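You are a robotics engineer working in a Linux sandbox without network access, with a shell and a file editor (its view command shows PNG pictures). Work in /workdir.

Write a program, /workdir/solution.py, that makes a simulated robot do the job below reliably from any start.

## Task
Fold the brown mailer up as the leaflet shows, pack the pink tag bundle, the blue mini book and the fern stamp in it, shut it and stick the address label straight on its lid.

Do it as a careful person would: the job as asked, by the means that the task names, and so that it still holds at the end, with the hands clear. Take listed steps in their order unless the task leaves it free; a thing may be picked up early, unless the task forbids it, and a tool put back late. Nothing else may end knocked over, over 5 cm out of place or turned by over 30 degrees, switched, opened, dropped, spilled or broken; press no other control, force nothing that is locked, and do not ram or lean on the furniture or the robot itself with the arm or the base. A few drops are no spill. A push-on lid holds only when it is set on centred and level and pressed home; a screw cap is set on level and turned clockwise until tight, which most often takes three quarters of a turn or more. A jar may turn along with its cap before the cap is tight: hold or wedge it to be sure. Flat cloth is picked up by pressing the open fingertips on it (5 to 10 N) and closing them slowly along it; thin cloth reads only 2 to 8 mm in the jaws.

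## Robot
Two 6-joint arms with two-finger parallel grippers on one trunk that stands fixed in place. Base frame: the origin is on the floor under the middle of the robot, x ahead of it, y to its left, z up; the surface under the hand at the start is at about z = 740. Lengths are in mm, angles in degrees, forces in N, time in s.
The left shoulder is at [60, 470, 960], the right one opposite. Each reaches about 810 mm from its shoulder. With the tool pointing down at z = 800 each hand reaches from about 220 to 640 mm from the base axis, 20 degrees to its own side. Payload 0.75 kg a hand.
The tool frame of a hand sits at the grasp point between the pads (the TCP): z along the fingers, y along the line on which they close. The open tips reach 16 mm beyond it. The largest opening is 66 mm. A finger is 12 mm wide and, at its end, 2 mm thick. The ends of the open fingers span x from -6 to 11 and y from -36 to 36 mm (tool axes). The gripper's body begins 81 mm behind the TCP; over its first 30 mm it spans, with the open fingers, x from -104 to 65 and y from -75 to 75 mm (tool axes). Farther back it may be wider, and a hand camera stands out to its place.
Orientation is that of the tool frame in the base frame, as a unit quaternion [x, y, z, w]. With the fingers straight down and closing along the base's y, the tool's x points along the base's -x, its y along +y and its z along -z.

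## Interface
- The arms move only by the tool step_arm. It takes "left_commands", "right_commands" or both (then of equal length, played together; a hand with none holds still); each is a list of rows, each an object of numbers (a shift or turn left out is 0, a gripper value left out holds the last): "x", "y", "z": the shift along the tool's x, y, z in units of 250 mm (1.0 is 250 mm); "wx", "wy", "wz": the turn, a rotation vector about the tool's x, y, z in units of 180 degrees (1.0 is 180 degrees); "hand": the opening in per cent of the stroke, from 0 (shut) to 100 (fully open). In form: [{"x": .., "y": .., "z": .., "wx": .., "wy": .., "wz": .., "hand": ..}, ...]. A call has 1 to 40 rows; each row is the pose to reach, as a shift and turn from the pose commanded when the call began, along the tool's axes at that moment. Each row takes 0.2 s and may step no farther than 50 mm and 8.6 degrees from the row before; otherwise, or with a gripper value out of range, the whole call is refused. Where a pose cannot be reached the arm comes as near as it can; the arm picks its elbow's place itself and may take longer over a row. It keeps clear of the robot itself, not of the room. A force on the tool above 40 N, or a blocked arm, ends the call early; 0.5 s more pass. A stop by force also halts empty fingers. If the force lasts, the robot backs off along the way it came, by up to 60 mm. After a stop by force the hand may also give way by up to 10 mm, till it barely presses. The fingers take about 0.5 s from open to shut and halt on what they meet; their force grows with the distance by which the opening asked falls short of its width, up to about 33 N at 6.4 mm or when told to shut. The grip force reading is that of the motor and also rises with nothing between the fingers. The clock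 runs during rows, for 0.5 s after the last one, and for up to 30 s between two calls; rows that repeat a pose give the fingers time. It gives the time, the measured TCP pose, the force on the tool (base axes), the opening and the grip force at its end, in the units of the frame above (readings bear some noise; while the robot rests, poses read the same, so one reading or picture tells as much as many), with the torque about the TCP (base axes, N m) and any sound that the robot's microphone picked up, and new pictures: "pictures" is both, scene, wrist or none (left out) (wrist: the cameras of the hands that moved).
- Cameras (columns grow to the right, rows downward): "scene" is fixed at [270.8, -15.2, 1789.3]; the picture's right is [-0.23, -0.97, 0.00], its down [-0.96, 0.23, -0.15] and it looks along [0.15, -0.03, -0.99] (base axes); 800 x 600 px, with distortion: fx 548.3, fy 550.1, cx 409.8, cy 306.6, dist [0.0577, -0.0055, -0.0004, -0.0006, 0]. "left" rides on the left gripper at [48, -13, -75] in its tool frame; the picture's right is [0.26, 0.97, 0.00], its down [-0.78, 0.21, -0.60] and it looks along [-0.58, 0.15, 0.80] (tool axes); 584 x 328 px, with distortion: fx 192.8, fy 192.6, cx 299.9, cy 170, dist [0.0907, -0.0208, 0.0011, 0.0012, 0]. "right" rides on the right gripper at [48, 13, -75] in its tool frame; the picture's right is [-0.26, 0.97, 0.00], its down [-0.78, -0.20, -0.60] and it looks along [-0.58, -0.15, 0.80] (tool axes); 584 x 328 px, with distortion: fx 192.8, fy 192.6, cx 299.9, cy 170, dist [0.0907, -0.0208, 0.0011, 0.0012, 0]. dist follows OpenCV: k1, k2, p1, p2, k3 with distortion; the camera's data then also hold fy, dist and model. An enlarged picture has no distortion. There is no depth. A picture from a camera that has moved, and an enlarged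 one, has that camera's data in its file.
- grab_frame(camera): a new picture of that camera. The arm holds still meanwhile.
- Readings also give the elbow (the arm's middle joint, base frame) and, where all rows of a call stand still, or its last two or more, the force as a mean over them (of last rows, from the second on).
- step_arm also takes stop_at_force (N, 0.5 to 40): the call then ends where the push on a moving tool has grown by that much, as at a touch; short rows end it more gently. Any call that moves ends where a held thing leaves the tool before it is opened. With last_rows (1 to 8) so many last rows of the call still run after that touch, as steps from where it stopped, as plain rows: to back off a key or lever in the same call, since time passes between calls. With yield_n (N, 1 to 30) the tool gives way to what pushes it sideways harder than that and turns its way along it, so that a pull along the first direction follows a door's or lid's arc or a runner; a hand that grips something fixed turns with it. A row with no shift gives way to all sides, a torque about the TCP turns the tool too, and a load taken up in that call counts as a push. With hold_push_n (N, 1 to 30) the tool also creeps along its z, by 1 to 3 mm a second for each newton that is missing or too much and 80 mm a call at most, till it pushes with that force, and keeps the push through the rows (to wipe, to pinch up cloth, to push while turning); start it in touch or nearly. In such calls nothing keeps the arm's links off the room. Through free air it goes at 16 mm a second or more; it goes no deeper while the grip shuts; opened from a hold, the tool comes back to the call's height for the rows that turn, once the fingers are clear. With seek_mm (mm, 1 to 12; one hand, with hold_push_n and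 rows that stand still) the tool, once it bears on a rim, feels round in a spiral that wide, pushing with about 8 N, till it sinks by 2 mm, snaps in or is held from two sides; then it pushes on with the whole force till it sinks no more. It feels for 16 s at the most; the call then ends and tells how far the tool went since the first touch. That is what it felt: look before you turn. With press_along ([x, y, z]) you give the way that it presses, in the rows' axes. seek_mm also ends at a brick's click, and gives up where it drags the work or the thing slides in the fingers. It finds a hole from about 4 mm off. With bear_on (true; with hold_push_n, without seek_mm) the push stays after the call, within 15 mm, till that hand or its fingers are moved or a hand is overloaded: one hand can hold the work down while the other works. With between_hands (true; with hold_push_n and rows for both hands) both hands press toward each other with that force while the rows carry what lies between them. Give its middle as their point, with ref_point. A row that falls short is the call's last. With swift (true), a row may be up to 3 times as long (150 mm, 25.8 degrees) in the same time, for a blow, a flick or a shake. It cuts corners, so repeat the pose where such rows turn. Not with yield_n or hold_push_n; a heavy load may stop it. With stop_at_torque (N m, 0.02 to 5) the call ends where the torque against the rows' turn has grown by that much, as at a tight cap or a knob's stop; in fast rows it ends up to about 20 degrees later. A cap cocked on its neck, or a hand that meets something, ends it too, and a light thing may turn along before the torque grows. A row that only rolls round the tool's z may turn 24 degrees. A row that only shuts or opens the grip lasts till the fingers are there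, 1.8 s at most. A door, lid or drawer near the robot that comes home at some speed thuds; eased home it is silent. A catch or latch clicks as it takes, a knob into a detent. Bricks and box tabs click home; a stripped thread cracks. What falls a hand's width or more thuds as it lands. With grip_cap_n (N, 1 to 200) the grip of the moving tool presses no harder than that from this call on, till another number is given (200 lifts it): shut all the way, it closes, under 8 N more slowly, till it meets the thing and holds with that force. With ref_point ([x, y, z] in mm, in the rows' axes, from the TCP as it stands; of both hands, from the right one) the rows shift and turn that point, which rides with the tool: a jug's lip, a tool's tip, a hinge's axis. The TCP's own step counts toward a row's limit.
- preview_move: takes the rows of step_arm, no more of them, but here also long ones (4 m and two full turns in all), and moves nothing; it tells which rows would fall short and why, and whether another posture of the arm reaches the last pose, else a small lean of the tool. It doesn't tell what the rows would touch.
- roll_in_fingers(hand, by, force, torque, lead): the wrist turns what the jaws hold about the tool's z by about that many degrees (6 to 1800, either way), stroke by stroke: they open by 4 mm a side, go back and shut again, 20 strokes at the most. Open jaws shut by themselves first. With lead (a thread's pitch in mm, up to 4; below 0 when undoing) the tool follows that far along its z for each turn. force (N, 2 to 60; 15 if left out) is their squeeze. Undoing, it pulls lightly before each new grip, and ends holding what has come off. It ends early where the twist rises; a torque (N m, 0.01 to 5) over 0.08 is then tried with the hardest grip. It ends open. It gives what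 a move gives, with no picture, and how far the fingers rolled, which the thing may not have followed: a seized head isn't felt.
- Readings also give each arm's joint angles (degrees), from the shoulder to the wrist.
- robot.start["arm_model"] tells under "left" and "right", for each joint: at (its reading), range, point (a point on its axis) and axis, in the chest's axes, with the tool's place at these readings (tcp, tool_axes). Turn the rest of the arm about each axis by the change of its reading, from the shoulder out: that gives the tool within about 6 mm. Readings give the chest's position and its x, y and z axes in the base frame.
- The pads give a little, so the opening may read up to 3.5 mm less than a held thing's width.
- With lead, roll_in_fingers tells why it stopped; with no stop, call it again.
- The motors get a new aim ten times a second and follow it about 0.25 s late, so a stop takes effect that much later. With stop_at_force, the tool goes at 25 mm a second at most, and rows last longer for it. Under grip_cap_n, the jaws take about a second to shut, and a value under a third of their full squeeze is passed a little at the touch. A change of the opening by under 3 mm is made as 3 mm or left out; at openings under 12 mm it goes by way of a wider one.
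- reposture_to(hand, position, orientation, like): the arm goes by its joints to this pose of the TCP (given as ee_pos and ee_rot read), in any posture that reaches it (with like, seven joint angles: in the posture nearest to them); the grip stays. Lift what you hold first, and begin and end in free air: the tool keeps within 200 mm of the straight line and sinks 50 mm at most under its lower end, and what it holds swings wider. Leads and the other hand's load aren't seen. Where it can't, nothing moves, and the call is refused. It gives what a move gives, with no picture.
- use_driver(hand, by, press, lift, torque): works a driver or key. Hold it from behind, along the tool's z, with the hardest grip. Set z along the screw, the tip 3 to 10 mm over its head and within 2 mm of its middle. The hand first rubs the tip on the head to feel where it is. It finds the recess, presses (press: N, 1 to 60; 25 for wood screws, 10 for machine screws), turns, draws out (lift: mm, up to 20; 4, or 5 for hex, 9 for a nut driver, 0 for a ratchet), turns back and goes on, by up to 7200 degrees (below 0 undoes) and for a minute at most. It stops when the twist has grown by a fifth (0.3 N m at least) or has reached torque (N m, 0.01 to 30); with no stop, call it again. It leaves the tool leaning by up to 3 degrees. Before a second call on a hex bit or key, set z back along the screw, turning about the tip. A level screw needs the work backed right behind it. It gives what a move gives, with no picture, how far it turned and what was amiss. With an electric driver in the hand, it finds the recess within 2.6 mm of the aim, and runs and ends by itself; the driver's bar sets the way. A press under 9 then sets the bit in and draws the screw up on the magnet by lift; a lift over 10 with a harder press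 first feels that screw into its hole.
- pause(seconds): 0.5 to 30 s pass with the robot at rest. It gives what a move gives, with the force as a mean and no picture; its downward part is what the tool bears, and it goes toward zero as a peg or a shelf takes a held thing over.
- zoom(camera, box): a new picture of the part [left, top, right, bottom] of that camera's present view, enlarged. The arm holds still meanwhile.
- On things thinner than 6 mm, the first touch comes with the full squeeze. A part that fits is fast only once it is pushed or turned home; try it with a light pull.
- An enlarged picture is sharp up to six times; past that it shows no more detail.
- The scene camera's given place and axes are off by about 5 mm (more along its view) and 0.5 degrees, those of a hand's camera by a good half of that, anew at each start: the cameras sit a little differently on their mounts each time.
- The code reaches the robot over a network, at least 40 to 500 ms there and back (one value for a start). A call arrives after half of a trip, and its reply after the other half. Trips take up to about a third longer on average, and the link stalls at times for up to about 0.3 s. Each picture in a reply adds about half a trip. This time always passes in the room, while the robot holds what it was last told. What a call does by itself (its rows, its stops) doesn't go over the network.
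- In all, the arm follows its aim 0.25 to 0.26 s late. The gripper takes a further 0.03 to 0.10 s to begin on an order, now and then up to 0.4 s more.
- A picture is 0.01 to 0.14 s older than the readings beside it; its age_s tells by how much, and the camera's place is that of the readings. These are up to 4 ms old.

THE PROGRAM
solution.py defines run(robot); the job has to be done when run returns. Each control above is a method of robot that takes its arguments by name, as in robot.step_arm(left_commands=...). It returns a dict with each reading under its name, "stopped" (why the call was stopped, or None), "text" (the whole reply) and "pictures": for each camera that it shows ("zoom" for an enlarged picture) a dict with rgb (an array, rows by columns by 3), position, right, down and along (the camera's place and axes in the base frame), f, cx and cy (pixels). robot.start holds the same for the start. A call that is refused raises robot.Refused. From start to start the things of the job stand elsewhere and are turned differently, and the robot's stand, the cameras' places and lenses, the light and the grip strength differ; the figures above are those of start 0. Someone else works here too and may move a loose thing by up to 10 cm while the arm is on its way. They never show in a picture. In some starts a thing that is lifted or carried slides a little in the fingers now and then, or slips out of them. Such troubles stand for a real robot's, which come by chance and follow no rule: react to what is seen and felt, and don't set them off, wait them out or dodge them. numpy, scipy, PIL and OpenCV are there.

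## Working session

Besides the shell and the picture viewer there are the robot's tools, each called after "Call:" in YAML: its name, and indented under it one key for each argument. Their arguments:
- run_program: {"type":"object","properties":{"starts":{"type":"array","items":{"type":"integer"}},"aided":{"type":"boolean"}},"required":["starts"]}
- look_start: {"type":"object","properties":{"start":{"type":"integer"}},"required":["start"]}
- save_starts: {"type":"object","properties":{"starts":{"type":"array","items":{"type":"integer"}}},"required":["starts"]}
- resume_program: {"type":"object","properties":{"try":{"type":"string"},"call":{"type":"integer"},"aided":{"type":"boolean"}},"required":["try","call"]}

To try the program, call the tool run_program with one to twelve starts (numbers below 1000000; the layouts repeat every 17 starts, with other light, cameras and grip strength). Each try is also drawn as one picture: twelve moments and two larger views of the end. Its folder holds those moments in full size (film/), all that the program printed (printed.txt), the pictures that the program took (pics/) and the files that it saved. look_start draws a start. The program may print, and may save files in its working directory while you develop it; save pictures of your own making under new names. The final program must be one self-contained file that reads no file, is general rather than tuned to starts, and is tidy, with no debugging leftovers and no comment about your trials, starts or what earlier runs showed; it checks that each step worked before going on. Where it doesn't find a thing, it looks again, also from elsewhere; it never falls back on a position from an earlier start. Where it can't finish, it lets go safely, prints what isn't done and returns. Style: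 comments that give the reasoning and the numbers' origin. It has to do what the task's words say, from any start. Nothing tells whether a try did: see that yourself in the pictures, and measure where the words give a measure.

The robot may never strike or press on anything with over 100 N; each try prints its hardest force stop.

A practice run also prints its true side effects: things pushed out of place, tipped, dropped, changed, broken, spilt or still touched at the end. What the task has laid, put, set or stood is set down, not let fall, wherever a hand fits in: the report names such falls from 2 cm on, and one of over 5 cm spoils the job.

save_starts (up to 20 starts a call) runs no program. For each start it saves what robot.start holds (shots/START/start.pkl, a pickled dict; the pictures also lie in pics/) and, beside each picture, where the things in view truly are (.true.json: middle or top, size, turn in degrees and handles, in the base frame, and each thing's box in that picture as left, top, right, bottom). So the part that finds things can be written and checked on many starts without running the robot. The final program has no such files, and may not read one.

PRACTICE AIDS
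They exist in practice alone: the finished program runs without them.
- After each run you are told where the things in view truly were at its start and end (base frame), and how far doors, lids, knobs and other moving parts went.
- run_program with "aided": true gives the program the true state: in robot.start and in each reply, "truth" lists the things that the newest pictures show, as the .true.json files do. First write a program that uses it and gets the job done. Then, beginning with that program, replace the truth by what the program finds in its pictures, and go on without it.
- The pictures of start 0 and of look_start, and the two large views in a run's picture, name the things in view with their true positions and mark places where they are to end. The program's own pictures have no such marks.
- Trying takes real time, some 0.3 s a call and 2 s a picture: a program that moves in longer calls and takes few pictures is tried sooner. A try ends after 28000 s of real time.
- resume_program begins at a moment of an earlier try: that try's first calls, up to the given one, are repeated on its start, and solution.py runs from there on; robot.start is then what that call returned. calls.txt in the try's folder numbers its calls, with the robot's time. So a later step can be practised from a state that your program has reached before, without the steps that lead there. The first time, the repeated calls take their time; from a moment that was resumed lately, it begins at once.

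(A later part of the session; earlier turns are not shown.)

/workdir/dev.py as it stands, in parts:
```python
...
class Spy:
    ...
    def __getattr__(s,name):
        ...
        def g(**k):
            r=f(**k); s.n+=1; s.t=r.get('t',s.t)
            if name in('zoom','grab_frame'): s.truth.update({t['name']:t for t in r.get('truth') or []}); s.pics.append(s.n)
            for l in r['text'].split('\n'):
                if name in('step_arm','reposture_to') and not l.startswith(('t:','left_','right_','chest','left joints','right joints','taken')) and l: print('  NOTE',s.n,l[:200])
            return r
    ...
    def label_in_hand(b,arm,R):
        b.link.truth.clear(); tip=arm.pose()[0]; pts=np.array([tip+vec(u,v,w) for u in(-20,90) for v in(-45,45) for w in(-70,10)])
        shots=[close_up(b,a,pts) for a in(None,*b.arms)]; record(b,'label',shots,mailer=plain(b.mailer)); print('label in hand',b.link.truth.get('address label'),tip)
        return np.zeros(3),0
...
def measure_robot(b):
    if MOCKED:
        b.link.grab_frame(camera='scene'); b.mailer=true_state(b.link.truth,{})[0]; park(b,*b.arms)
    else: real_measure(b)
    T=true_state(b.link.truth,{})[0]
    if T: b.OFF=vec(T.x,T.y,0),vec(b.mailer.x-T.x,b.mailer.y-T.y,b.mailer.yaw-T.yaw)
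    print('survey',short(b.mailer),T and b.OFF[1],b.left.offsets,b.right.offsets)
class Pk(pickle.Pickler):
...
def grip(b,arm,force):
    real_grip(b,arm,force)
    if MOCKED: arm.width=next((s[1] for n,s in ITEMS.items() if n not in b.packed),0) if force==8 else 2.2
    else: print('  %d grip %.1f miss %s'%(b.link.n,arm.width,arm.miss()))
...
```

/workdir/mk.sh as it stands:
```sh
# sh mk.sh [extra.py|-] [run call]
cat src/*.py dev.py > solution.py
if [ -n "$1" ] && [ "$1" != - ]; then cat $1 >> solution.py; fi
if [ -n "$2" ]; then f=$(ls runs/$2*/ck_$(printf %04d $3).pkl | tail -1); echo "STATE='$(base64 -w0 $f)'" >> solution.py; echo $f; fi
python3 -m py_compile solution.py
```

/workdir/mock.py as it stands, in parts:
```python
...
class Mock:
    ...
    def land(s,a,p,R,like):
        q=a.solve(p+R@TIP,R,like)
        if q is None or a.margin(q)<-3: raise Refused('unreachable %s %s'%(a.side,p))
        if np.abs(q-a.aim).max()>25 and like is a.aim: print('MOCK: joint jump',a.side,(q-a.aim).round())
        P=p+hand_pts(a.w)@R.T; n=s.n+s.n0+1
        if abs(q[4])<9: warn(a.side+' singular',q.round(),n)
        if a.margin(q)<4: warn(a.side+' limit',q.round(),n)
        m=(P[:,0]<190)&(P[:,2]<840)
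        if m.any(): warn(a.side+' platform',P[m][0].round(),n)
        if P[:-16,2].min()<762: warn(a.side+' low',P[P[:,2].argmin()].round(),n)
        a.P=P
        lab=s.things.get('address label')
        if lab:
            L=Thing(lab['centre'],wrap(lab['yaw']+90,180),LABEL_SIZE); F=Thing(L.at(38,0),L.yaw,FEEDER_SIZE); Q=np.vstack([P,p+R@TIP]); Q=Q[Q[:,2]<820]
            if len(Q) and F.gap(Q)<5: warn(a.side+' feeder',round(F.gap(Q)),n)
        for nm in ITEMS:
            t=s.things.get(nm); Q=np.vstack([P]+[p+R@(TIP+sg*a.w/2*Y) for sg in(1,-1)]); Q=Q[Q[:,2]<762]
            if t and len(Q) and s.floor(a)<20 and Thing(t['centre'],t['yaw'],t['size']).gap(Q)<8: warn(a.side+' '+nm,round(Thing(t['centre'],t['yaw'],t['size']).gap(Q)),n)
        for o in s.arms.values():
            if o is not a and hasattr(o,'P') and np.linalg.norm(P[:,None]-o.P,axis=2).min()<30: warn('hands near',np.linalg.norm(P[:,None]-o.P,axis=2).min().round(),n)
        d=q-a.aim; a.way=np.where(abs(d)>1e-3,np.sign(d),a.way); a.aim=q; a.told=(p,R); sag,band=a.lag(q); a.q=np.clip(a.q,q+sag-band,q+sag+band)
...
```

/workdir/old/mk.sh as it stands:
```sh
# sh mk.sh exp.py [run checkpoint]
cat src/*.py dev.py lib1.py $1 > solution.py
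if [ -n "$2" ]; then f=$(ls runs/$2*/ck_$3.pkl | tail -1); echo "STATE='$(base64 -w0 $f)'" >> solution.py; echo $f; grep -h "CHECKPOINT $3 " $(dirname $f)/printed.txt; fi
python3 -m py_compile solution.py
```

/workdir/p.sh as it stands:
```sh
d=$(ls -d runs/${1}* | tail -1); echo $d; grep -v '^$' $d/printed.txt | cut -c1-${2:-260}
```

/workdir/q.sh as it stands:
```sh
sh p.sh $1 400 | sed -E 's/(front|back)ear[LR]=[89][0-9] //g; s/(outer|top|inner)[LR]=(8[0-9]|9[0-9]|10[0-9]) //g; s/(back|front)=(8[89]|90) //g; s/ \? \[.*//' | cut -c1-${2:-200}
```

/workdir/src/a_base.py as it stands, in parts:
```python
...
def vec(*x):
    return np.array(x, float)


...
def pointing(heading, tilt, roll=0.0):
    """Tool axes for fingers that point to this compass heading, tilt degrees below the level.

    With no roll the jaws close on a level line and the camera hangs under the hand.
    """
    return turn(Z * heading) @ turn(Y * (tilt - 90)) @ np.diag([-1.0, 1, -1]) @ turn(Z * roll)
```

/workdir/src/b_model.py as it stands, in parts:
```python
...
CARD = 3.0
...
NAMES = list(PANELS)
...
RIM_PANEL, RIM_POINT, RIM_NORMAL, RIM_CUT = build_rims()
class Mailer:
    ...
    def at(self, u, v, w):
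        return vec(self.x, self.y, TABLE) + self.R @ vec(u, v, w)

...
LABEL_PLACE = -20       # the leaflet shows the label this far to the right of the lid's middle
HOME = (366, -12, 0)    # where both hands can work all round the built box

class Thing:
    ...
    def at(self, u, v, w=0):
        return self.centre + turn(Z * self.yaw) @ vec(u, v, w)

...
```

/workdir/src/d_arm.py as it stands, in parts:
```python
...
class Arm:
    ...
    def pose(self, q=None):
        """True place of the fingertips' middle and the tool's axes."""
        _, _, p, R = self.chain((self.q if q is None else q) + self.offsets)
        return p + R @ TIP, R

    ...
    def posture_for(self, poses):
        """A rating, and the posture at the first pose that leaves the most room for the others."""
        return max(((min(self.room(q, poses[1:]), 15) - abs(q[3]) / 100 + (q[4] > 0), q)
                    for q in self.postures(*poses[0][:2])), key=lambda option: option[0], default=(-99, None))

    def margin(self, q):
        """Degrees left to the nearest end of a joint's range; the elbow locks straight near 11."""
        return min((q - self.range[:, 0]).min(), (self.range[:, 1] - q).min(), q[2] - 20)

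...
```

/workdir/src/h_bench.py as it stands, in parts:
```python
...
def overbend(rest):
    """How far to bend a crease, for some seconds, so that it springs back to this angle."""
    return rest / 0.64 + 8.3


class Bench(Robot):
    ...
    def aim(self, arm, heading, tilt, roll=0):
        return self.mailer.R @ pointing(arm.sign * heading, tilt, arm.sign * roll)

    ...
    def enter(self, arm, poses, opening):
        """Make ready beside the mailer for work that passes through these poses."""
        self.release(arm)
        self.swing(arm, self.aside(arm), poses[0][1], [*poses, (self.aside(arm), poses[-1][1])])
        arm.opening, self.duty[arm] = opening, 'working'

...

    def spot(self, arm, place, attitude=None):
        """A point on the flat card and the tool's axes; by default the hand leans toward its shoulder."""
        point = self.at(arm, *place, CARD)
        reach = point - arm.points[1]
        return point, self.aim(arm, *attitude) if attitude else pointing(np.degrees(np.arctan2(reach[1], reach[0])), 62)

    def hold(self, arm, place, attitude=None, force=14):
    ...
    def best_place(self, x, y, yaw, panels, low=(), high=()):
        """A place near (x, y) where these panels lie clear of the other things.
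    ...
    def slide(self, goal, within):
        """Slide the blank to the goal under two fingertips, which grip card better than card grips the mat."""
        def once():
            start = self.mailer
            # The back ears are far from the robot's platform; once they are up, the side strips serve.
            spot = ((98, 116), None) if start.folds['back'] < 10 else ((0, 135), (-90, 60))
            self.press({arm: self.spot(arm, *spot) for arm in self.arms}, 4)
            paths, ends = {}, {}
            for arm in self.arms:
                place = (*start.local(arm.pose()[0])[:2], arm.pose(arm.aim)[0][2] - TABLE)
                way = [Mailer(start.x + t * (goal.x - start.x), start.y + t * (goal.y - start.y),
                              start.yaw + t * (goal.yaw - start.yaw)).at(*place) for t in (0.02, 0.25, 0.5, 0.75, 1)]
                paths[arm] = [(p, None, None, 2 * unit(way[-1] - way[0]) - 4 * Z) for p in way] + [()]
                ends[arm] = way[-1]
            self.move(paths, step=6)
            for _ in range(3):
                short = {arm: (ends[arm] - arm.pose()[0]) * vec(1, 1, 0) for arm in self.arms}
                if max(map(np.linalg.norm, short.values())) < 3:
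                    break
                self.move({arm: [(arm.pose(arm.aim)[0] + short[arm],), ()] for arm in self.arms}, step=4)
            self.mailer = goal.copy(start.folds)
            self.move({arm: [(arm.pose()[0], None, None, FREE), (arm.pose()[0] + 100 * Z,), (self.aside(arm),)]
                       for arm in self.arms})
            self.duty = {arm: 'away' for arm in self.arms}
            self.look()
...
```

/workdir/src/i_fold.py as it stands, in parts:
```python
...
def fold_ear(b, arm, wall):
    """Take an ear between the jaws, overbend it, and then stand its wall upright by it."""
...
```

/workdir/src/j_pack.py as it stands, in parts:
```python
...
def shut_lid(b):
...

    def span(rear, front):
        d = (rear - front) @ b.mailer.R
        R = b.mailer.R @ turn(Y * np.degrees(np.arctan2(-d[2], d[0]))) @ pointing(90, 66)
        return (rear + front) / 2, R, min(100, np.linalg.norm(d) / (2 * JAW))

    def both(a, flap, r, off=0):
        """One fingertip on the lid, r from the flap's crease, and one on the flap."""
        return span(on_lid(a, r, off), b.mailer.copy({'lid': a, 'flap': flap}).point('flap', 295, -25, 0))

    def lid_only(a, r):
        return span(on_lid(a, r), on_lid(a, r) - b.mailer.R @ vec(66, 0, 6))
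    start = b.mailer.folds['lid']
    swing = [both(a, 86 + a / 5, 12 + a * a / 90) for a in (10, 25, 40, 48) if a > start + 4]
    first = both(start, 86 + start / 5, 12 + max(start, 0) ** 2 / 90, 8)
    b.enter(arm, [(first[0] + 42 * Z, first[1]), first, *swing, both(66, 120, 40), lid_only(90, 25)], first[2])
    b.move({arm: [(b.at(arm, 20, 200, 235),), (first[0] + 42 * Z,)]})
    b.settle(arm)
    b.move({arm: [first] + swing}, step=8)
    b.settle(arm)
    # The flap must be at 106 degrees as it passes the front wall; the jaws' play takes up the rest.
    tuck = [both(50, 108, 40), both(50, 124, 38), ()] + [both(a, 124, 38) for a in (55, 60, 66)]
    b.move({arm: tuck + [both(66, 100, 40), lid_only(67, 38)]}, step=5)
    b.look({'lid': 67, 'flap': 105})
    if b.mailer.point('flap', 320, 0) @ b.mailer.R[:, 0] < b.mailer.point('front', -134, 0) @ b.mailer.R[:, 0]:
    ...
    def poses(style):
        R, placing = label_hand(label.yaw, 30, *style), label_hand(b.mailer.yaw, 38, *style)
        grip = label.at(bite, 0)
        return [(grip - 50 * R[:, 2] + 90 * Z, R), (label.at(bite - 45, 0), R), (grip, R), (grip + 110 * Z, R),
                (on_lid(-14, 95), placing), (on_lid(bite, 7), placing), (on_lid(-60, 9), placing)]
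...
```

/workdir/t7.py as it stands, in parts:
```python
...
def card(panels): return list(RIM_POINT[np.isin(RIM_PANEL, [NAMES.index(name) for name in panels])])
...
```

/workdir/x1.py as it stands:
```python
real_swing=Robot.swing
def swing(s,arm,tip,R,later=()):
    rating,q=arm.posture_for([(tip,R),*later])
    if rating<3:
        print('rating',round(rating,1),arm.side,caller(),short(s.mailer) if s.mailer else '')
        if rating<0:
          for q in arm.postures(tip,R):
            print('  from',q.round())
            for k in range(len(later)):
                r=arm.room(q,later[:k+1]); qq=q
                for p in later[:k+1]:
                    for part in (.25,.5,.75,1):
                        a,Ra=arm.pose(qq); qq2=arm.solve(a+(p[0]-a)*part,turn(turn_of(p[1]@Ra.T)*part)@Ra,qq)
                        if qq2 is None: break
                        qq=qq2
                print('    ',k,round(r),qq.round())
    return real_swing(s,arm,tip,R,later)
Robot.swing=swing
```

```bash
cd /workdir && cat > ed.py <<'E'
def sub(f,a,b):
    f='src/'+f+'.py' if '.' not in f else f
    s=open(f).read(); assert s.count(a)==1,(f,a,s.count(a)); open(f,'w').write(s.replace(a,b))
E
python3 - <<'E'
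from ed import sub
sub('i_fold','''    start, leaning, top = b.mailer.folds[name] + 8, b.mailer.folds[wall], overbend(87)
''','''    start, leaning = b.mailer.folds[name] + 8, b.mailer.folds[wall]
''')
sub('i_fold','''    tip, R, _ = grip(start)
    b.enter(arm, [grip(a) for a in (start, 100, top, 90)], 55)
''','''    tip, R, _ = grip(start)
    # The end of the arc may be out of reach; an ear that stays a little open is pushed in by the outer wall.
    top = next((top for top in overbend(87) - np.arange(0, 20, 4)
                if arm.posture_for([grip(a) for a in (start, 100, top)])[0] > 2), 124)
    b.enter(arm, [grip(a) for a in (start, 100, top, 90)], 55)
''')
sub('i_fold','''    place = b.best_place(322, -15, 1, flat, low=[(-55, 10, 246, 285)])
''','''    place = b.best_place(322, -10, 1, flat)
''')
sub('i_fold','''> 76, lambda: fold_ear(b, arm, wall), 5)
''','''> 72, lambda: fold_ear(b, arm, wall), 5)
    b.slide(b.best_place(322, b.mailer.y, 0, ('inner L', 'inner R'), low=[(-55, 10, 246, 285)]), 14)
''')
sub('h_bench','''        card = list(RIM_POINT[np.isin(RIM_PANEL, [NAMES.index(name) for name in panels])])
''','''        card = list(RIM_POINT[np.isin(RIM_PANEL, [NAMES.index(name) for name in panels])])
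        card += [point * (0.5, 0.85, 1) for point in card[::3]]
''')
E
sh mk.sh x1.py && time python3 mock.py 16 9
```

```text
survey  @332,-29,3.0 [0. 0. 0.] [0. 0. 0. 0. 0. 0.] [0. 0. 0. 0. 0. 0.]
MOCK call 144 fold_ear<fold_box hands near 26.0
MOCK call 173 nudge_ear<fold_ear<fold_box right feeder 2
MOCK call 184 fold_ear<fold_box hands near 26.0
MOCK call 197 fold_ear<fold_box right limit [  63.   38.   83.   -4.   66. -171.]
MOCK call 250 curl_strip<build_side<fold_box hands near 26.0
MOCK call 261 roll_strip<build_side<fold_box hands near 27.0
  NOTE 268 heard: click, click
MOCK call 310 curl_strip<build_side<fold_box hands near 26.0
MOCK call 321 roll_strip<build_side<fold_box hands near 27.0
  NOTE 328 heard: click, click
rating -98.3 right swing<shut_lid<shut_box F=86 B=86 lid=-6 flap=60 FeL=87 BeL=87 wL=100 oL=90 tL=82 iL=98 FeR=87 BeR=87 wR=100 oR=90 tR=82 iR=98 @366,-12,0.0
  from [ 13.   5. 106.  30.  92. -76.]
     0 -99 [ 35.  49.  33.  37. 103. -42.]
     1 -99 [ 36.  63.  16.  38. 106. -38.]
     2 -99 [ 41.  37.  62.  28.  77. -51.]
     3 -99 [ 46.  28.  80.  23.  60. -52.]
     4 -99 [ 50.  24.  90.  19.  48. -51.]
     5 -99 [ 51.  24.  93.  18.  43. -50.]
     6 -99 [ 63.  23. 110. -55.  17.  15.]
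     7 -99 [ 57.  25. 104.  18.  29. -49.]
     8 -99 [ 19. -17. 125.  24.  61. -82.]
  from [  13.    5.  106. -150.  -92.  104.]
     0 -99 [  35.   49.   33. -143. -103.  138.]
     1 -99 [  36.   63.   16. -142. -106.  142.]
     2 -99 [  41.   37.   62. -152.  -77.  129.]
     3 -99 [  46.   28.   80. -157.  -60.  128.]
     4 -99 [  50.   24.   90. -161.  -48.  129.]
     5 -99 [  51.   24.   93. -162.  -43.  130.]
     6 -99 [  63.   23.  110. -235.  -17.  195.]
     7 -99 [  57.   25.  104. -162.  -29.  131.]
     8 -99 [  19.  -17.  125. -156.  -61.   98.]
  FAILED at 462 shut_lid:1444>enter:827>swing:1742>swing:514
start 16 t 977 calls 462
survey  @366,-118,-24.0 [0. 0. 0.] [0. 0. 0. 0. 0. 0.] [0. 0. 0. 0. 0. 0.]
rating 1.5 right swing<slide<fold_box  @366,-118,-24.0
MOCK call 14 slide<fold_box right singular [ 31.  14. 130.  -0.   7.   0.]
  FAILED at 15 once:1004>move:487>plan:480
start 9 t 23 calls 15
real	0m8.865s
user	0m8.945s
sys	0m0.104s
```

```bash
cd /workdir && sh p.sh 047 250 | head -70
```

```text
runs/047_start16
770 carried  tip [-93. -82.  52.] err [-0.6 -1.6 -0.4] F [ 4.  4. -2.] back=89 backearR=90 front=89 frontearL=90 frontearR=90 innerL=99 innerR=99 lid=-6 outerR=90 topL=80 topR=81 @364,-15,741 y0 t0
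772 clamp 2.4  tip [-63. -40.  52.] err [-1.3 -3.7 -0.6] F [1. 4. 4.] back=89 backearR=90 front=89 frontearR=90 innerL=99 innerR=99 lid=-6 outerR=90 topL=80 topR=81 @364,-16,742 y0 t0
775 look front=89 back=89 lid=-6 outerL=90 topL=80 innerL=99 frontearR=90 backearR=90 outerR=90 topR=81 innerR=99 @364,-16 y0 ? ['flap', 'front ear L', 'back ear L', 'wing R']
room 25.115780484229347 [ 17.6  19.  104.5  88.4  66.8  66.1]
781 flap gripped 1.8  tip [ 78.  61. 240.] err [-2.4 -1.1  0.8] F [ 7. -4. -0.] back=89 front=89 frontearR=90 innerR=99 lid=-4 outerR=90 topL=80 topR=81 @364,-16,742 y0 t0
786 flap bent  back=89 flap=111 front=89 frontearR=90 innerR=99 lid=-5 outerR=90 topL=80 topR=81 @364,-17,742 y0 t0
792 flap front=89 back=89 lid=-5 outerL=90 topL=80 innerL=99 frontearR=90 backearR=90 outerR=90 topR=81 innerR=99 @364,-17 y0 ? ['flap', 'front ear L', 'back ear L', 'wing R']
800 45  tip [ 59. 121. 133.] err [ 2.2  2.  -1.6] F [ 7. -0. -5.] back=91 front=91 frontearR=90 innerR=99 outerL=90 outerR=90 topL=80 topR=81 wingL=39 @364,-17,744 y0 t3
803 45 front=91 back=91 wingL=39 outerL=90 topL=80 frontearR=90 outerR=90 topR=81 innerR=99 @364,-17 y0 ? ['flap', 'front ear L', 'back ear L', 'inner L', 'back ear R']
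805 90  tip [ 50.  82. 136.] err [0.5 0.7 0.2] F [-5.  5.  2.] flap=62 front=89 frontearR=90 innerR=99 lid=-4 outerL=90 outerR=90 topL=80 topR=81 wingL=92 @364,-17,742 y0 t0
809 135 front=89 back=90 lid=-8 flap=62 wingL=135 outerL=90 topL=80 frontearR=90 outerR=90 topR=81 innerR=99 @364,-17 y0 ? ['front ear L', 'back ear L', 'inner L', 'back ear R', 'wing R']
812 pinched 7.9  tip [ 65.  40. 134.] err [-0.5 -2.5  0.2] F [-4.  3.  2.] backearR=90 flap=62 front=89 frontearR=90 innerR=99 lid=-4 outerR=90 topL=80 topR=81 wingL=172 @364,-17,742 y0 t0
818 wing L front=89 back=90 lid=-6 outerL=90 topL=80 frontearR=90 backearR=90 outerR=90 topR=81 innerR=99 @364,-17 y0 ? ['flap', 'front ear L', 'back ear L', 'wing L', 'inner L', 'wing R']
824 look front=89 back=89 lid=-5 flap=62 wingL=101 outerL=90 topL=80 frontearR=90 backearR=90 outerR=90 topR=81 innerR=99 @364,-18 y1 ? ['front ear L', 'back ear L', 'inner L']
832 clamp 2.2  tip [-61.  41.  51.] err [ 0.3  4.6 -3. ] F [ 1. -3.  2.] back=90 front=89 frontearL=90 innerL=99 innerR=99 lid=-6 outerL=90 topL=80 topR=81 wingL=101 @363,-16,742 y0 t0
835 look front=89 back=90 lid=-6 frontearL=90 wingL=101 outerL=90 topL=80 innerL=99 outerR=90 topR=81 innerR=99 @363,-16 y0 ? ['flap', 'back ear L', 'front ear R', 'back ear R', 'wing R']
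843 45  tip [  58. -122.  133.] err [ 1.5 -2.5 -1.5] F [ 8.  0. -5.] front=91 frontearL=90 innerL=99 innerR=99 outerL=90 outerR=90 topL=80 topR=81 wingL=101 wingR=40 @363,-15,744 y0 t3
846 45 front=91 back=91 frontearL=90 wingL=101 outerL=90 topL=80 innerL=99 wingR=40 outerR=90 topR=81 innerR=99 @363,-15 y0 ? ['flap', 'back ear L', 'front ear R', 'back ear R']
848 90  tip [ 49. -82. 133.] err [-0.6  0.5 -3. ] F [-5. -5.  2.] front=89 frontearL=90 innerL=99 innerR=99 lid=-4 outerL=90 outerR=90 topL=80 topR=81 wingR=94 @364,-15,742 y0 t0
852 135 front=89 back=90 lid=-8 flap=61 frontearL=90 outerL=90 topL=80 innerL=99 wingR=133 outerR=90 topR=81 @364,-15 y1 ? ['back ear L', 'wing L', 'front ear R', 'back ear R', 'inner R']
855 pinched 7.9  tip [ 64. -43. 131.] err [ 0.6  1.4 -2.6] F [-2. -2.  1.] backearL=90 flap=61 front=89 frontearL=90 innerL=99 lid=-5 outerL=90 topL=80 topR=81 wingR=172 @364,-15,742 y1 t0
861 wing R front=89 back=90 lid=-11 frontearL=90 backearL=90 wingL=101 outerL=90 topL=80 innerL=99 outerR=90 topR=81 innerR=99 @364,-15 y1 ? ['flap', 'front ear R', 'back ear R', 'wing R']
867 look front=90 back=92 lid=-14 frontearL=90 backearL=90 wingL=101 outerL=90 topL=80 innerL=99 wingR=100 outerR=90 topR=81 innerR=99 @364,-14 y0 ? ['flap', 'front ear R', 'back ear R']
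CHECKPOINT wings call 867
873 steady  tip [-24.  91.  76.] err [-1.8  0.2 -1.4] F [-0. -1. 11.] back=90 backearL=90 flap=61 front=89 frontearL=90 innerL=99 lid=-6 outerL=90 topL=80 wingL=101 @364,-14,742 y0 t0
876 look front=89 back=90 lid=-6 flap=61 frontearL=90 backearL=90 wingL=101 outerL=90 topL=80 innerL=99 @363,-14 y0 ? ['front ear R', 'back ear R', 'wing R', 'outer R', 'top R', 'inner R']
884 behind front=89 back=90 lid=-5 flap=80 frontearL=90 backearL=90 wingL=101 outerL=90 topL=80 innerL=99 wingR=100 outerR=90 topR=81 @363,-14 y0 ? ['front ear R', 'back ear R', 'inner R']
888 25 front=89 back=91 lid=22 flap=90 wingL=101 outerL=90 topL=80 innerL=99 wingR=100 outerR=86 topR=78 innerR=99 @363,-14 y0 ? ['front ear L', 'back ear L', 'front ear R', 'back ear R']
895 48 front=89 back=91 lid=49 flap=94 wingL=101 outerL=90 topL=80 innerL=99 wingR=100 outerR=90 topR=81 @363,-14 y0 ? ['front ear L', 'back ear L', 'front ear R', 'back ear R', 'inner R']
897 tucked  tip [-29. -23. 119.] err [-6.4  1.9 -0.3] F [3. 4. 0.] back=91 flap=104 front=89 innerL=99 lid=55 outerL=90 topL=80 topR=81 wingL=101 wingR=100 @364,-14,741 y1 t0
899 66  tip [-36. -22.  95.] err [-4.6  3.2  1. ] F [-1.  1.  4.] back=91 flap=106 front=91 innerL=99 lid=68 outerL=90 topL=80 topR=81 wingL=101 wingR=100 @365,-13,741 y1 t0
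903 66 free front=90 back=91 lid=67 flap=105 wingL=100 outerL=90 topL=80 innerL=99 wingR=100 outerR=90 topR=81 innerR=99 @365,-13 y1 ? ['front ear L', 'back ear L', 'front ear R', 'back ear R']
907 88 front=89 back=91 lid=88 flap=91 wingL=100 outerL=90 topL=80 innerL=99 frontearR=90 wingR=100 outerR=90 topR=81 innerR=99 @365,-13 y1 ? ['front ear L', 'back ear L', 'back ear R']
909 press  tip [-67. -29.  71.] err [ 1.5 -3.6 -0.5] F [ 0. -3. 16.] back=91 flap=88 front=89 frontearR=90 innerL=99 innerR=99 lid=91 outerL=90 outerR=90 topL=80 topR=81 wingL=100 wingR=100 @364,-13,741 y1 t0
914 shut front=89 back=91 lid=91 flap=88 wingL=100 outerL=90 topL=80 innerL=99 frontearR=90 wingR=100 outerR=90 topR=81 innerR=99 @364,-13 y1 ? ['front ear L', 'back ear L', 'back ear R']
918 look front=89 back=91 lid=91 flap=88 wingL=100 outerL=90 topL=80 innerL=99 outerR=90 topR=81 innerR=99 @364,-14 y1 ? ['front ear L', 'back ear L', 'front ear R', 'back ear R', 'wing R']
CHECKPOINT shut call 918
room 23.842452771545936 [ -36.7    2.8  144.6 -113.2  -74.7  145.2] 90
925 before w 29.7 tip [ 307. -410.  815.] err [0.3 0.3 0.3] F [-1.  2. -2.] {'centre': [380.0, -379.0, 815.0], 'size': [60.0, 90.0, 0.0], 'yaw': -65.0, 'tilt': 0, 'foot_top_z': [814.0, 816.0]}
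931 around w 29.7 tip [ 351. -388.  815.] err [-1.   0.9 -0.3] F [1. 1. 2.] {'centre': [380.0, -379.0, 815.0], 'size': [60.0, 90.0, 0.0], 'yaw': -65.0, 'tilt': 0, 'foot_top_z': [814.0, 816.0]}
934 gripped w 4.4 tip [ 349. -388.  816.] err [-3.2  1.3  1.1] F [-0. -1.  5.] {'centre': [380.0, -379.0, 818.0], 'size': [60.0, 90.0, 0.0], 'yaw': -65.0, 'tilt': 0, 'foot_top_z': [815.0, 821.0]}
937 peel 20 w 0.0 tip [ 355. -385.  835.] err [-2.4  1.2 -0.1] F [ 1. -1. -5.] {'centre': [384.0, -378.0, 828.0], 'size': [60.0, 90.0, 0.0], 'yaw': -65.0, 'tilt': 16, 'foot_top_z': [815.0, 842.0]}
940 peel 63 w 0.0 tip [ 364. -383.  859.] err [0.3 0.1 0.8] F [-1.  0. -5.] {'centre': [388.0, -378.0, 840.0], 'size': [60.0, 90.0, 0.0], 'yaw': -65.0, 'tilt': 36, 'foot_top_z': [815.0, 866.0]}
943 peel 110 w 0.0 tip [ 328. -402.  885.] err [ 0.1 -1.3  0.9] F [ 4. -1. -5.] {'centre': [352.0, -396.0, 866.0], 'size': [60.0, 90.0, 0.0], 'yaw': -65.0, 'tilt': 36, 'foot_top_z': [840.0, 892.0]}
949 over w 0.0 tip [347. -30. 910.] err [-0.3 -0.4 -2. ] F [ 2.  4. -2.] {'centre': [374.0, -37.0, 886.0], 'size': [60.0, 90.0, 0.0], 'yaw': -89.0, 'tilt': 44, 'foot_top_z': [855.0, 917.0]}
953 down 45 w 0.0 tip [345. -30. 872.] err [-0.2 -0.2 -0.4] F [-0.  0. -3.] {'centre': [373.0, -37.0, 850.0], 'size': [60.0, 90.0, 0.0], 'yaw': -90.0, 'tilt': 44, 'foot_top_z': [819.0, 880.0]}
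959 down 38 w 0.0 tip [345. -29. 867.] err [-0.4  1.   1.5] F [ 2.  4. -3.] {'centre': [374.0, -36.0, 844.0], 'size': [60.0, 90.0, 0.0], 'yaw': -89.0, 'tilt': 41, 'foot_top_z': [815.0, 873.0]}
964 down 28 w 0.0 tip [336. -31. 851.] err [-1.9 -0.8 -3. ] F [ 2.  3. -3.] {'centre': [370.0, -38.0, 837.0], 'size': [60.0, 90.0, 0.0], 'yaw': -89.0, 'tilt': 28, 'foot_top_z': [815.0, 859.0]}
970 down 16 w 0.0 tip [331. -30. 839.] err [-1.  -0.1  1.1] F [ 2.  4. -4.] {'centre': [367.0, -37.0, 831.0], 'size': [60.0, 90.0, 0.0], 'yaw': -89.0, 'tilt': 18, 'foot_top_z': [815.0, 847.0]}
976 down 5 w 0.0 tip [330. -29. 824.] err [1.  1.  0.5] F [0. 1. 4.] {'centre': [366.0, -36.0, 822.0], 'size': [60.0, 90.0, 0.0], 'yaw': -89.0, 'tilt': 2, 'foot_top_z': [813.0, 831.0]}
984 pressed w 0.0 tip [330. -30. 824.] err [1.4 0.5 0.3] F [0. 2. 3.] {'centre': [367.0, -36.0, 822.0], 'size': [60.0, 90.0, 0.0], 'yaw': -89.0, 'tilt': 2, 'foot_top_z': [813.0, 832.0]}
987 opened w 9.9 tip [330. -30. 823.] err [ 0.8  0.6 -0.8] F [-1.  0.  2.] {'centre': [365.0, -36.0, 819.0], 'size': [60.0, 90.0, 0.0], 'yaw': -89.0, 'tilt': 2, 'foot_top_z': [813.0, 826.0]}
990 out -40 w 9.9 tip [322. -30. 825.] err [ 0.5  1.1 -0.5] F [ 3.  5. -5.] {'centre': [364.0, -36.0, 818.0], 'size': [60.0, 90.0, 0.0], 'yaw': -89.0, 'tilt': 2, 'foot_top_z': [813.0, 823.0]}
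993 out -50 w 9.9 tip [312. -30. 825.] err [ 0.2  1.1 -0.6] F [ 3.  4. -4.] {'centre': [364.0, -36.0, 815.0], 'size': [60.0, 90.0, 0.0], 'yaw': -89.0, 'tilt': 2, 'foot_top_z': [813.0, 816.0]}
996 out -60 w 9.9 tip [301. -30. 825.] err [-0.   0.9 -0.1] F [ 3.  3. -4.] {'centre': [364.0, -36.0, 815.0], 'size': [60.0, 90.0, 0.0], 'yaw': -89.0, 'tilt': 2, 'foot_top_z': [813.0, 816.0]}
999 dab 0 w 9.9 tip [ 317. -160.  872.] err [1.  0.9 2.1] F [ 1.  3. -2.] {'centre': [364.0, -36.0, 815.0], 'size': [60.0, 90.0, 0.0], 'yaw': -89.0, 'tilt': 2, 'foot_top_z': [813.0, 816.0]}
1001 dab -20 w 9.9 tip [ 317. -160.  872.] err [1.  0.9 2.1] F [ 2.  4. -2.] {'centre': [364.0, -36.0, 814.0], 'size': [60.0, 90.0, 0.0], 'yaw': -89.0, 'tilt': 2, 'foot_top_z': [812.0, 816.0]}
1003 dab -38 w 9.9 tip [ 317. -160.  872.] err [1.  0.9 2.1] F [ 1.  4. -2.] {'centre': [364.0, -36.0, 814.0], 'size': [60.0, 90.0, 0.0], 'yaw': -89.0, 'tilt': 2, 'foot_top_z': [812.0, 816.0]}
1005 dab 38 w 9.9 tip [ 317. -160.  872.] err [1.  0.9 2.1] F [ 1.  3. -2.] {'centre': [364.0, -36.0, 814.0], 'size': [60.0, 90.0, 0.0], 'yaw': -89.0, 'tilt': 2, 'foot_top_z': [812.0, 816.0]}
1007 done w 9.9 tip [ 317. -160.  872.] err [1.  0.9 2.1] F [ 2.  4. -2.] {'centre': [364.0, -36.0, 814.0], 'size': [60.0, 90.0, 0.0], 'yaw': -89.0, 'tilt': 2, 'foot_top_z': [812.0, 816.0]}
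1010 look front=89 back=91 lid=92 flap=88 outerL=90 topL=80 innerL=99 frontearR=90 wingR=100 outerR=90 topR=81 innerR=99 @365,-11 y1 ? ['front ear L', 'back ear L', 'wing L', 'back ear R']
```

```bash
cd /workdir && python3 - <<'E'
from ed import sub
sub('d_arm','''    def margin(self, q):''','''    def choose(self, choices, poses):
        """The first of the choices whose poses leave some room, else the one that leaves the most."""
        return max(choices, key=lambda choice: min(self.posture_for(poses(choice))[0], 6))

    def margin(self, q):''')
sub('h_bench','''    def spot(self, arm, place, attitude=None):
        """A point on the flat card and the tool's axes; by default the hand leans toward its shoulder."""
        point = self.at(arm, *place, CARD)
        reach = point - arm.points[1]
        return point, self.aim(arm, *attitude) if attitude else pointing(np.degrees(np.arctan2(reach[1], reach[0])), 62)
''','''    def spot(self, arm, place, attitude=None, goal=None):
        """A point on the flat card and the tool's axes; by default the hand leans toward its shoulder."""
        point = self.at(arm, *place, CARD)
        if attitude:
            return point, self.aim(arm, *attitude)
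        end = (goal or self.mailer).at(place[0], arm.sign * place[1], CARD)
        reach = point - arm.points[1]
        choices = [pointing(np.degrees(np.arctan2(reach[1], reach[0])), tilt) for tilt in (62, 70, 78, 86, 54)]
        return point, arm.choose(choices, lambda R: [(p, R) for p in (point + 100 * Z, point, end, end + 100 * Z)])
''')
sub('h_bench','self.spot(arm, *spot) for','self.spot(arm, *spot, goal) for')
sub('i_fold','''    top = next((top for top in overbend(87) - np.arange(0, 20, 4)
                if arm.posture_for([grip(a) for a in (start, 100, top)])[0] > 2), 124)
''','''    top = arm.choose(overbend(87) - np.arange(0, 24, 4), lambda top: [grip(a) for a in (start, 100, top)])
''')
sub('i_fold','''b.best_place(322, -10, 1, flat)''','''b.best_place(322, -10, 1, flat, high=[(70, 150, -290, -200)])''')
sub('j_pack','''@ pointing(90, 66)
''','''@ pointing(90, tilt)
''')
sub('j_pack','''    def span(rear, front):
''','''    def span(rear, front, tilt):
''')
sub('j_pack','''    def both(a, flap, r, off=0):''','''    def both(a, flap, r, off=0, tilt=66):''')
sub('j_pack','''.point('flap', 295, -25, 0))''','''.point('flap', 295, -25, 0), tilt)''')
sub('j_pack','''vec(66, 0, 6))''','''vec(66, 0, 6), 66)''')
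sub('j_pack','''    first = both(start, 86 + start / 5, 12 + max(start, 0) ** 2 / 90, 8)
    b.enter(arm, [(first[0] + 42 * Z, first[1]), first, *swing, both(66, 120, 40), lid_only(90, 25)], first[2])
''','''    # The open lid is at the end of the arm's reach, and leaning toward the shoulder gains some.
    first = arm.choose([both(start, 86 + start / 5, 12 + max(start, 0) ** 2 / 90, 8, tilt) for tilt in (66, 60, 54, 48)],
                       lambda pose: [(pose[0] + 42 * Z, pose[1]), pose])
    b.enter(arm, [(first[0] + 42 * Z, first[1]), first, *swing, both(66, 120, 40), lid_only(90, 25)], first[2])
''')
sub('b_model','HOME = (366, -12, 0)','HOME = (366, -20, 0)')
sub('mock.py','axis=2).min()<30','axis=2).min()<24')
sub('dev.py',"""and l: print""","""and l and not MOCKED: print""")
E
sh mk.sh x1.py && time python3 mock.py 16 9
```

```text
survey  @332,-29,3.0 [0. 0. 0.] [0. 0. 0. 0. 0. 0.] [0. 0. 0. 0. 0. 0.]
MOCK call 144 fold_ear<fold_box hands near 20.0
MOCK call 184 fold_ear<fold_box hands near 22.0
MOCK call 250 curl_strip<build_side<fold_box hands near 15.0
MOCK call 261 roll_strip<build_side<fold_box hands near 24.0
MOCK call 310 curl_strip<build_side<fold_box hands near 14.0
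MOCK call 321 roll_strip<build_side<fold_box hands near 24.0
label in hand {'name': 'address label', 'centre': [380.0, -379.0, 815.0], 'size': [60.0, 90.0, 0.0], 'yaw': -65.0, 'tilt': 0, 'foot_top_z': [814.0, 816.0], 'box': [16, 113, 114, 183]} [352.  -40.1 909.9]
MOCK call 502 stick_label right platform [ 189. -117.  837.]
The mailer is folded, packed, shut and labelled.

start 16 t 1115 calls 532
survey  @366,-118,-24.0 [0. 0. 0.] [0. 0. 0. 0. 0. 0.] [0. 0. 0. 0. 0. 0.]
MOCK call 184 fold_ear<fold_box hands near 21.0
MOCK call 250 curl_strip<build_side<fold_box hands near 15.0
MOCK call 261 roll_strip<build_side<fold_box hands near 24.0
MOCK call 310 curl_strip<build_side<fold_box hands near 14.0
MOCK call 321 roll_strip<build_side<fold_box hands near 24.0
label in hand {'name': 'address label', 'centre': [424.0, -454.0, 815.0], 'size': [60.0, 90.0, 0.0], 'yaw': -60.0, 'tilt': 0, 'foot_top_z': [814.0, 816.0], 'box': [142, 143, 185, 173]} [352.  -40.1 909.9]
The mailer is folded, packed, shut and labelled.

start 9 t 1124 calls 532
real	0m18.194s
user	0m18.185s
sys	0m0.176s
```

```bash
cd /workdir && for r in 034 039 040 041; do echo $r; sed -n '/^def run(link)/,$p' runs/${r}_*/solution.py | cut -c1-260 | grep -v STATE | head -14; done; sh p.sh 041 170 | sed -n 1,200p | grep -v NOTE | sed -E 's/(front|back)ear[LR]=[89][0-9] //g' | tail -42
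```

```text
034
def run(link):
    bot,S=begin(link); L,Rr=bot.left,bot.right
    try:
        b=Bench(bot,S['M'],S['OFF']); 
        b.strip(L,Rr,False); b.ck('stripL')
    except Exception as e: print('FAILED',traceback.format_exc()[-500:])
    end()
039
def run(link):
    bot,S=begin(link); L,Rr=bot.left,bot.right
    try:
        s=Bench(bot,S['M'],S['OFF']); arm=L
        def U(v,w,tilt=55,o=100):
            R=s.aim(arm,-90,tilt,-90); return s.at(arm,-33,v,w)-R[:,1]*np.sign(R[2,1])*o*.33,R,o
        def D(v,w,tilt,o):
            R=s.aim(arm,-90,tilt,-90); return s.at(arm,-33,v,w)+R[:,1]*np.sign(R[:,1]@s.along(arm,0,-1,0))*o*.33,R,o
        bot.move({arm:[U(225,60,55,60),U(175,65,55,60)]})
        for path in ([U(150,70,55,70),U(125,88,55,90),U(100,98),U(82,100)],[U(70,98),U(45,90)]): bot.move({arm:path},step=8); s.rep('2b',arm,arm.side)
        for p in [(96,52,66,100),(96,48,78,80),(96,48,84,45),(96,48,89,30)]: bot.move({arm:[D(*p),(),()]},step=6); s.rep('2c %s %.1f'%(p,arm.width),arm,arm.side)
        s.look(); s.ck('ready')
        if not pinch(s,L,'pinch10') and not pinch(s,L,'pinch16',16,((3,10),(8,18),(13,24))):
            s.unhold(Rr); s.look()
040
def run(link):
    bot,S=begin(link); L,Rr=bot.left,bot.right; bot.clicks=0
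    try:
        s=Bench(bot,S['M'],S['OFF'])
        s.roll(L,Rr); s.unhold(Rr); s.look(); s.carry(L,Mailer(310,40,0)); s.unpinch(L); s.look(); s.ck('stripL')
        s.hook(Rr,(-10,243.4),(0,-1),73,(-90,68,-90),48,(-12,50),(-90,86,180)); s.ck('hookedR')
        s.hold(L,-25,50,s.aim(L,-90,86,180),force=12); s.look()
        s.strip(Rr,L); s.unhold(L); s.look(); s.carry(Rr,Mailer(350,20,0)); s.unpinch(Rr); s.look(); s.ck('box')
    except Exception as e: print('FAILED',traceback.format_exc()[-500:])
    end()
041
def run(link):
    bot,S=begin(link); L,Rr=bot.left,bot.right; bot.clicks=0
    try:
        s=Bench(bot,S['M'],S['OFF'])
        s.roll(L,Rr); s.look(); s.carry(L,Mailer(325,40,0)); s.unpinch(L); s.look(); s.ck('stripL')
        s.hook(Rr,(-10,243.4),(0,-1),73,(-90,68,-90),48,(-12,50),(-90,86,180)); s.ck('hookedR')
        s.hold(L,-25,50,s.aim(L,-90,86,180),force=12); s.look()
        s.strip(Rr,L); s.look(); s.carry(Rr,Mailer(350,20,0)); s.unpinch(Rr); s.look(); s.ck('box')
    except Exception as e: print('FAILED',traceback.format_exc()[-500:])
    end()
531 pinch 23.3  tip [-10.  91.  20.] err [0.4 0.9 0.2] F [ 3. -5. -2.] back=86 front=85 innerL=75 lid=-6 outerL=89 topL=90 @309,2,742 y3 t0
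535 open front=85 back=85 lid=-6 outerL=87 topL=79 innerL=56 @310,-4 y3 ? ['front ear L', 'back ear L', 'outer R', 'top R', 'inner R']
537 2c 33.0  tip [-10.  80.  22.] err [-0.1  0.4 -0.4] F [-2.  5.  3.] back=85 front=85 innerL=67 lid=-6 outerL=89 topL=89 @311,-2,741 y3 t0
539 pinch 20.7  tip [-11.  91.  19.] err [-0.8  1.2 -0.9] F [ 3. -5.  0.] back=85 front=85 innerL=85 lid=-6 outerL=89 topL=83 @311,4,742 y3 t0
543 open front=85 back=85 lid=-6 outerL=87 topL=73 innerL=61 @311,-3 y3 ? ['front ear L', 'back ear L', 'outer R', 'top R', 'inner R']
548 2c 32.8  tip [-11.  80.  22.] err [-1.1  0.8 -0. ] F [ 1. -0.  2.] back=85 front=85 innerL=73 lid=-6 outerL=89 topL=84 @312,0,742 y3 t0
550 pinch 8.4  tip [-8. 91. 21.] err [2.1 1.2 1.4] F [ 3. -4. -3.] back=85 front=85 innerL=106 lid=-6 outerL=90 topL=75 @316,-2,749 y3 t5
552 down 8.8  tip [-8. 92. 20.] err [2.2 2.  0.2] F [-3.  8. 13.] back=85 front=85 innerL=101 lid=-6 outerL=90 topL=79 @316,0,742 y4 t0
554 down 9.0  tip [-8. 91. 15.] err [ 1.8  1.1 -2.9] F [ 0. -0. 13.] back=87 front=88 innerL=100 lid=-6 outerL=90 topL=80 @316,0,742 y3 t0
557 look front=88 back=88 lid=-6 outerL=90 topL=80 innerL=100 @316,0 y3 ? ['front ear L', 'back ear L', 'outer R', 'top R', 'inner R']
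560 carried  tip [  7. 125.  14.] err [-0.3  0.6 -0.9] F [ 2. -5.  0.] back=88 front=88 innerL=100 lid=-6 outerL=90 topL=80 @328,36,742 y-1 t0
566 look front=89 back=87 lid=-5 outerL=90 topL=80 innerL=99 @328,36 y-1 ? ['front ear L', 'back ear L', 'back ear R']
CHECKPOINT stripL call 566
  hook [-1.6 -2.4 -0.5] [-1.6 -2.3 -0.4] [-1.2 -3.5  0.3] [-1.3 -3.9 -0.3]
583 hooked  back=88 front=88 innerL=99 innerR=36 outerL=90 topL=80 topR=12 @325,29,741 y0 t0
589 look front=89 back=88 lid=-6 outerL=90 topL=80 innerL=99 innerR=13 @325,29 y0 ? ['flap', 'front ear L', 'back ear L']
CHECKPOINT hookedR call 589
597 look front=88 back=88 lid=-5 outerL=90 topL=80 innerL=99 @325,29 y0 ? ['flap', 'front ear L', 'wing R', 'outer R', 'top R', 'inne
605 under  tip [ -33. -171.   55.] err [ 0.3 -1.9  0.3] F [ 0. -1. -5.] back=88 front=88 innerL=99 innerR=26 outerL=90 outerR=10 topL=80 topR=8 @
607 gripped 2.0  tip [ -36. -189.   39.] err [-2.8  5.7  2.5] F [2. 6. 2.] back=88 front=88 innerL=99 innerR=32 outerL=90 outerR=11 topL=80 topR=
609 raised  tip [ -36. -155.   93.] err [-3.1  0.8 -2.8] F [-2. -2. -3.] back=88 front=88 innerL=99 innerR=26 outerL=90 outerR=43 topL=80 topR=7 
611 raised  tip [-34. -88. 113.] err [-1.  -5.9 -4.6] F [-4. -9. -4.] front=88 innerL=99 innerR=14 outerL=90 outerR=88 topL=80 @325,28,744 y-1 t2
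618 curled front=88 back=88 outerL=90 topL=80 innerL=99 outerR=47 innerR=16 @325,29 y-1 ? ['lid', 'flap', 'front ear L', 'wing L', 'w
CHECKPOINT raised call 618
624 2b  tip [ -9. -67.  41.] err [1.5 0.4 1.8] F [-3. -5.  2.] front=88 innerL=99 innerR=36 outerL=90 outerR=90 topL=80 topR=82 @325,
628 look front=88 back=88 lid=-6 outerL=90 topL=80 innerL=99 outerR=90 topR=85 innerR=34 @325,30 y-1 ? ['flap', 'front ear L', 'back ear L', 'wing L', 'front ear R', 'bac
CHECKPOINT rolledR call 628
631 2c 33.0  tip [-10. -79.  22.] err [-0.5  0.  -0.7] F [0. 1. 3.] back=88 front=88 innerL=99 innerR=58 lid=-6 outerL=90 outerR=89 topR=98 @323,28,741 y0 t0
633 pinch 24.6  tip [ -9. -90.  20.] err [ 1.5 -0.1 -0.3] F [ 4.  7. -0.] back=88 front=88 innerL=99 innerR=71 lid=-6 outerL=90 outerR=89 topR=93 @325,22,742
637 open front=88 back=88 lid=-6 outerL=90 topL=80 innerL=99 outerR=87 topR=82 innerR=52 @325,29 y-1 ? ['flap', 'back ear L', 'wing L', 'front ear R', 'back 
641 2c 31.7  tip [-10. -80.  22.] err [-0.5 -0.6  0.1] F [ 5.  7. -4.] back=88 front=88 innerL=99 innerR=62 lid=-6 outerL=90 outerR=89 topR=95 @326,28,742 y-
643 pinch 20.5  tip [-11. -90.  22.] err [-0.9  0.3  2. ] F [ 4.  6. -0.] back=88 front=88 innerL=99 innerR=82 lid=-5 outerL=90 outerR=89 topR=85 @325,24,742
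647 open front=88 back=88 lid=-5 outerL=90 topL=80 innerL=99 outerR=87 topR=76 innerR=58 @325,29 y-1 ? ['flap', 'back ear L', 'wing L', 'front ear R', 'back 
652 2c 33.0  tip [ -9. -81.  23.] err [ 1.  -1.5  0.5] F [ 5.  7. -4.] back=88 front=88 innerL=99 innerR=69 lid=-5 outerL=90 outerR=89 topR=87 @327,27,742 y0
654 pinch 8.4  tip [ -8. -92.  23.] err [ 2.3 -1.6  3.5] F [ 2.  3. -0.] back=88 front=88 innerL=99 innerR=104 lid=-5 outerL=90 outerR=90 topR=76 @329,28,750
656 down 8.4  tip [ -7. -92.  23.] err [ 2.9 -1.5  2.7] F [-3. -6. 13.] back=88 front=88 innerL=99 innerR=103 lid=-5 outerL=90 outerR=90 topR=77 @330,27,742 
658 down 8.4  tip [ -6. -92.  23.] err [ 3.6 -1.6  4.7] F [ -6. -10.  25.] back=88 front=88 innerL=99 innerR=102 lid=-5 outerL=90 outerR=90 topR=78 @330,27,7
660 down 8.4  tip [ -7. -91.  22.] err [ 3.5 -0.7  6.3] F [ -7. -12.  30.] back=88 front=88 innerL=99 innerR=100 lid=-5 outerL=90 outerR=90 topR=80 @330,27,7
663 look front=89 back=89 lid=-5 outerL=90 topL=81 innerL=99 outerR=90 topR=80 innerR=100 @330,27 y-1 ? ['flap', 'back ear L', 'wing L', 'front ear R', 'back
666 carried  tip [  13. -101.   22.] err [ 1.7 -1.  -0.4] F [-5. -5.  2.] back=89 front=89 innerL=99 innerR=100 lid=-5 outerL=90 outerR=90 topR=80 @354,16,74
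672 look front=91 back=87 outerL=90 topL=80 innerL=99 outerR=90 topR=81 innerR=99 @356,14 y0 ? ['flap', 'back ear L', 'front ear R', 'back ear R']
CHECKPOINT box call 672
```

```bash
cd /workdir && sed -i 's/axis=2).min()<24/axis=2).min()<13/' mock.py && sed -i "s/print('label in hand'/MOCKED or print('label in hand'/; s/    print('survey'/    MOCKED or print('survey'/" dev.py && sh mk.sh x1.py && (python3 mock.py 0 1 2 3 4 5 6 7 > /tmp/a.txt & python3 mock.py 8 10 11 12 13 14 15 > /tmp/b.txt; wait); cat /tmp/a.txt /tmp/b.txt | grep -v '^$\|The mailer is folded' | cut -c1-170
```

```text
MOCK call 144 fold_ear<fold_box hands near 11.0
MOCK call 184 fold_ear<fold_box hands near 11.0
MOCK call 502 stick_label right platform [ 189. -117.  837.]
start 0 t 1110 calls 532
rating 0.7 left swing<raise_back<fold_box F=86 wL=10 @322,62,1.0
MOCK call 119 raise_back<fold_box left limit [ -19.   15.  132. -112. -103.   31.]
MOCK call 250 curl_strip<build_side<fold_box hands near 13.0
MOCK call 262 roll_strip<build_side<fold_box hands near 12.0
start 1 t 1116 calls 533
MOCK call 236 curl_strip<build_side<fold_box hands near 13.0
MOCK call 248 roll_strip<build_side<fold_box hands near 12.0
MOCK call 308 roll_strip<build_side<fold_box hands near 12.0
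MOCK call 488 stick_label right platform [189. -50. 839.]
start 2 t 1091 calls 518
MOCK call 184 fold_ear<fold_box hands near 11.0
MOCK call 502 stick_label right platform [ 189. -117.  837.]
start 3 t 1113 calls 532
rating 3.0 right swing<stick_label F=86 B=86 lid=91 flap=88 FeL=87 BeL=87 wL=100 oL=90 tL=82 iL=98 FeR=87 BeR=87 wR=100 oR=90 tR=82 iR=98 @366,-20,0.0
MOCK call 481 stick_label right limit [-54.   7. 174. -84. -71. 112.]
MOCK call 502 stick_label right platform [ 189. -117.  837.]
start 4 t 1116 calls 532
start 5 t 1113 calls 532
rating 1.2 right swing<hold<hook F=86 @322,90,1.0
  FAILED at 85 raise_back:1104>hook:1055>move:491>plan:484
start 6 t 178 calls 85
MOCK call 184 fold_ear<fold_box hands near 11.0
start 7 t 1094 calls 519
rating 1.9 left swing<raise_back<fold_box F=86 wL=10 @312,50,1.0
MOCK call 119 raise_back<fold_box left limit [ -17.   15.  133. -110. -102.   31.]
MOCK call 144 fold_ear<fold_box hands near 12.0
MOCK call 250 curl_strip<build_side<fold_box hands near 13.0
MOCK call 262 roll_strip<build_side<fold_box hands near 13.0
MOCK call 502 stick_label right platform [ 189. -117.  837.]
start 8 t 1118 calls 532
rating 2.7 left swing<raise_back<fold_box F=86 wL=10 @322,42,1.0
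MOCK call 238 curl_strip<build_side<fold_box hands near 13.0
MOCK call 250 roll_strip<build_side<fold_box hands near 11.0
start 10 t 1094 calls 520
rating -1.4 left swing<raise_back<fold_box F=86 wL=10 @312,82,1.0
  from [-14. -10. 129.  48.  79. -30.]
     0 26 [ 11.  44.  92.  65.  54. -33.]
     1 24 [ 14.  46.  91.  68.  53. -34.]
     2 24 [   8.   43.  111.   94.   91. -134.]
     3 -44 [  14.   41.  140.   97.   84. -219.]
     4 -44 [   9.   37.  123.   93.   89. -160.]
     5 -44 [ -22.   17.  130.   65.  105. -150.]
  from [ -14.  -10.  129. -132.  -79.  150.]
     0 25 [  11.   44.   92. -115.  -54.  147.]
     1 24 [  14.   46.   91. -112.  -53.  146.]
     2 14 [  8.  43. 111. -86. -91.  46.]
     3 14 [ 14.  41. 140. -83. -84. -39.]
     4 14 [  9.  37. 123. -87. -89.  20.]
     5 0 [ -22.   17.  130. -115. -105.   30.]
  FAILED at 118 raise_back:1152>leave:835>move:491>plan:484
start 11 t 269 calls 118
MOCK call 184 fold_ear<fold_box hands near 11.0
MOCK call 502 stick_label right platform [ 189. -117.  837.]
start 12 t 1112 calls 532
MOCK call 184 fold_ear<fold_box hands near 11.0
start 13 t 1116 calls 532
MOCK call 184 fold_ear<fold_box hands near 11.0
MOCK call 248 roll_strip<build_side<fold_box hands near 13.0
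MOCK call 308 roll_strip<build_side<fold_box hands near 13.0
MOCK call 488 stick_label right platform [ 189. -117.  837.]
start 14 t 1093 calls 518
MOCK call 236 curl_strip<build_side<fold_box hands near 13.0
MOCK call 248 roll_strip<build_side<fold_box hands near 12.0
start 15 t 1090 calls 518
```

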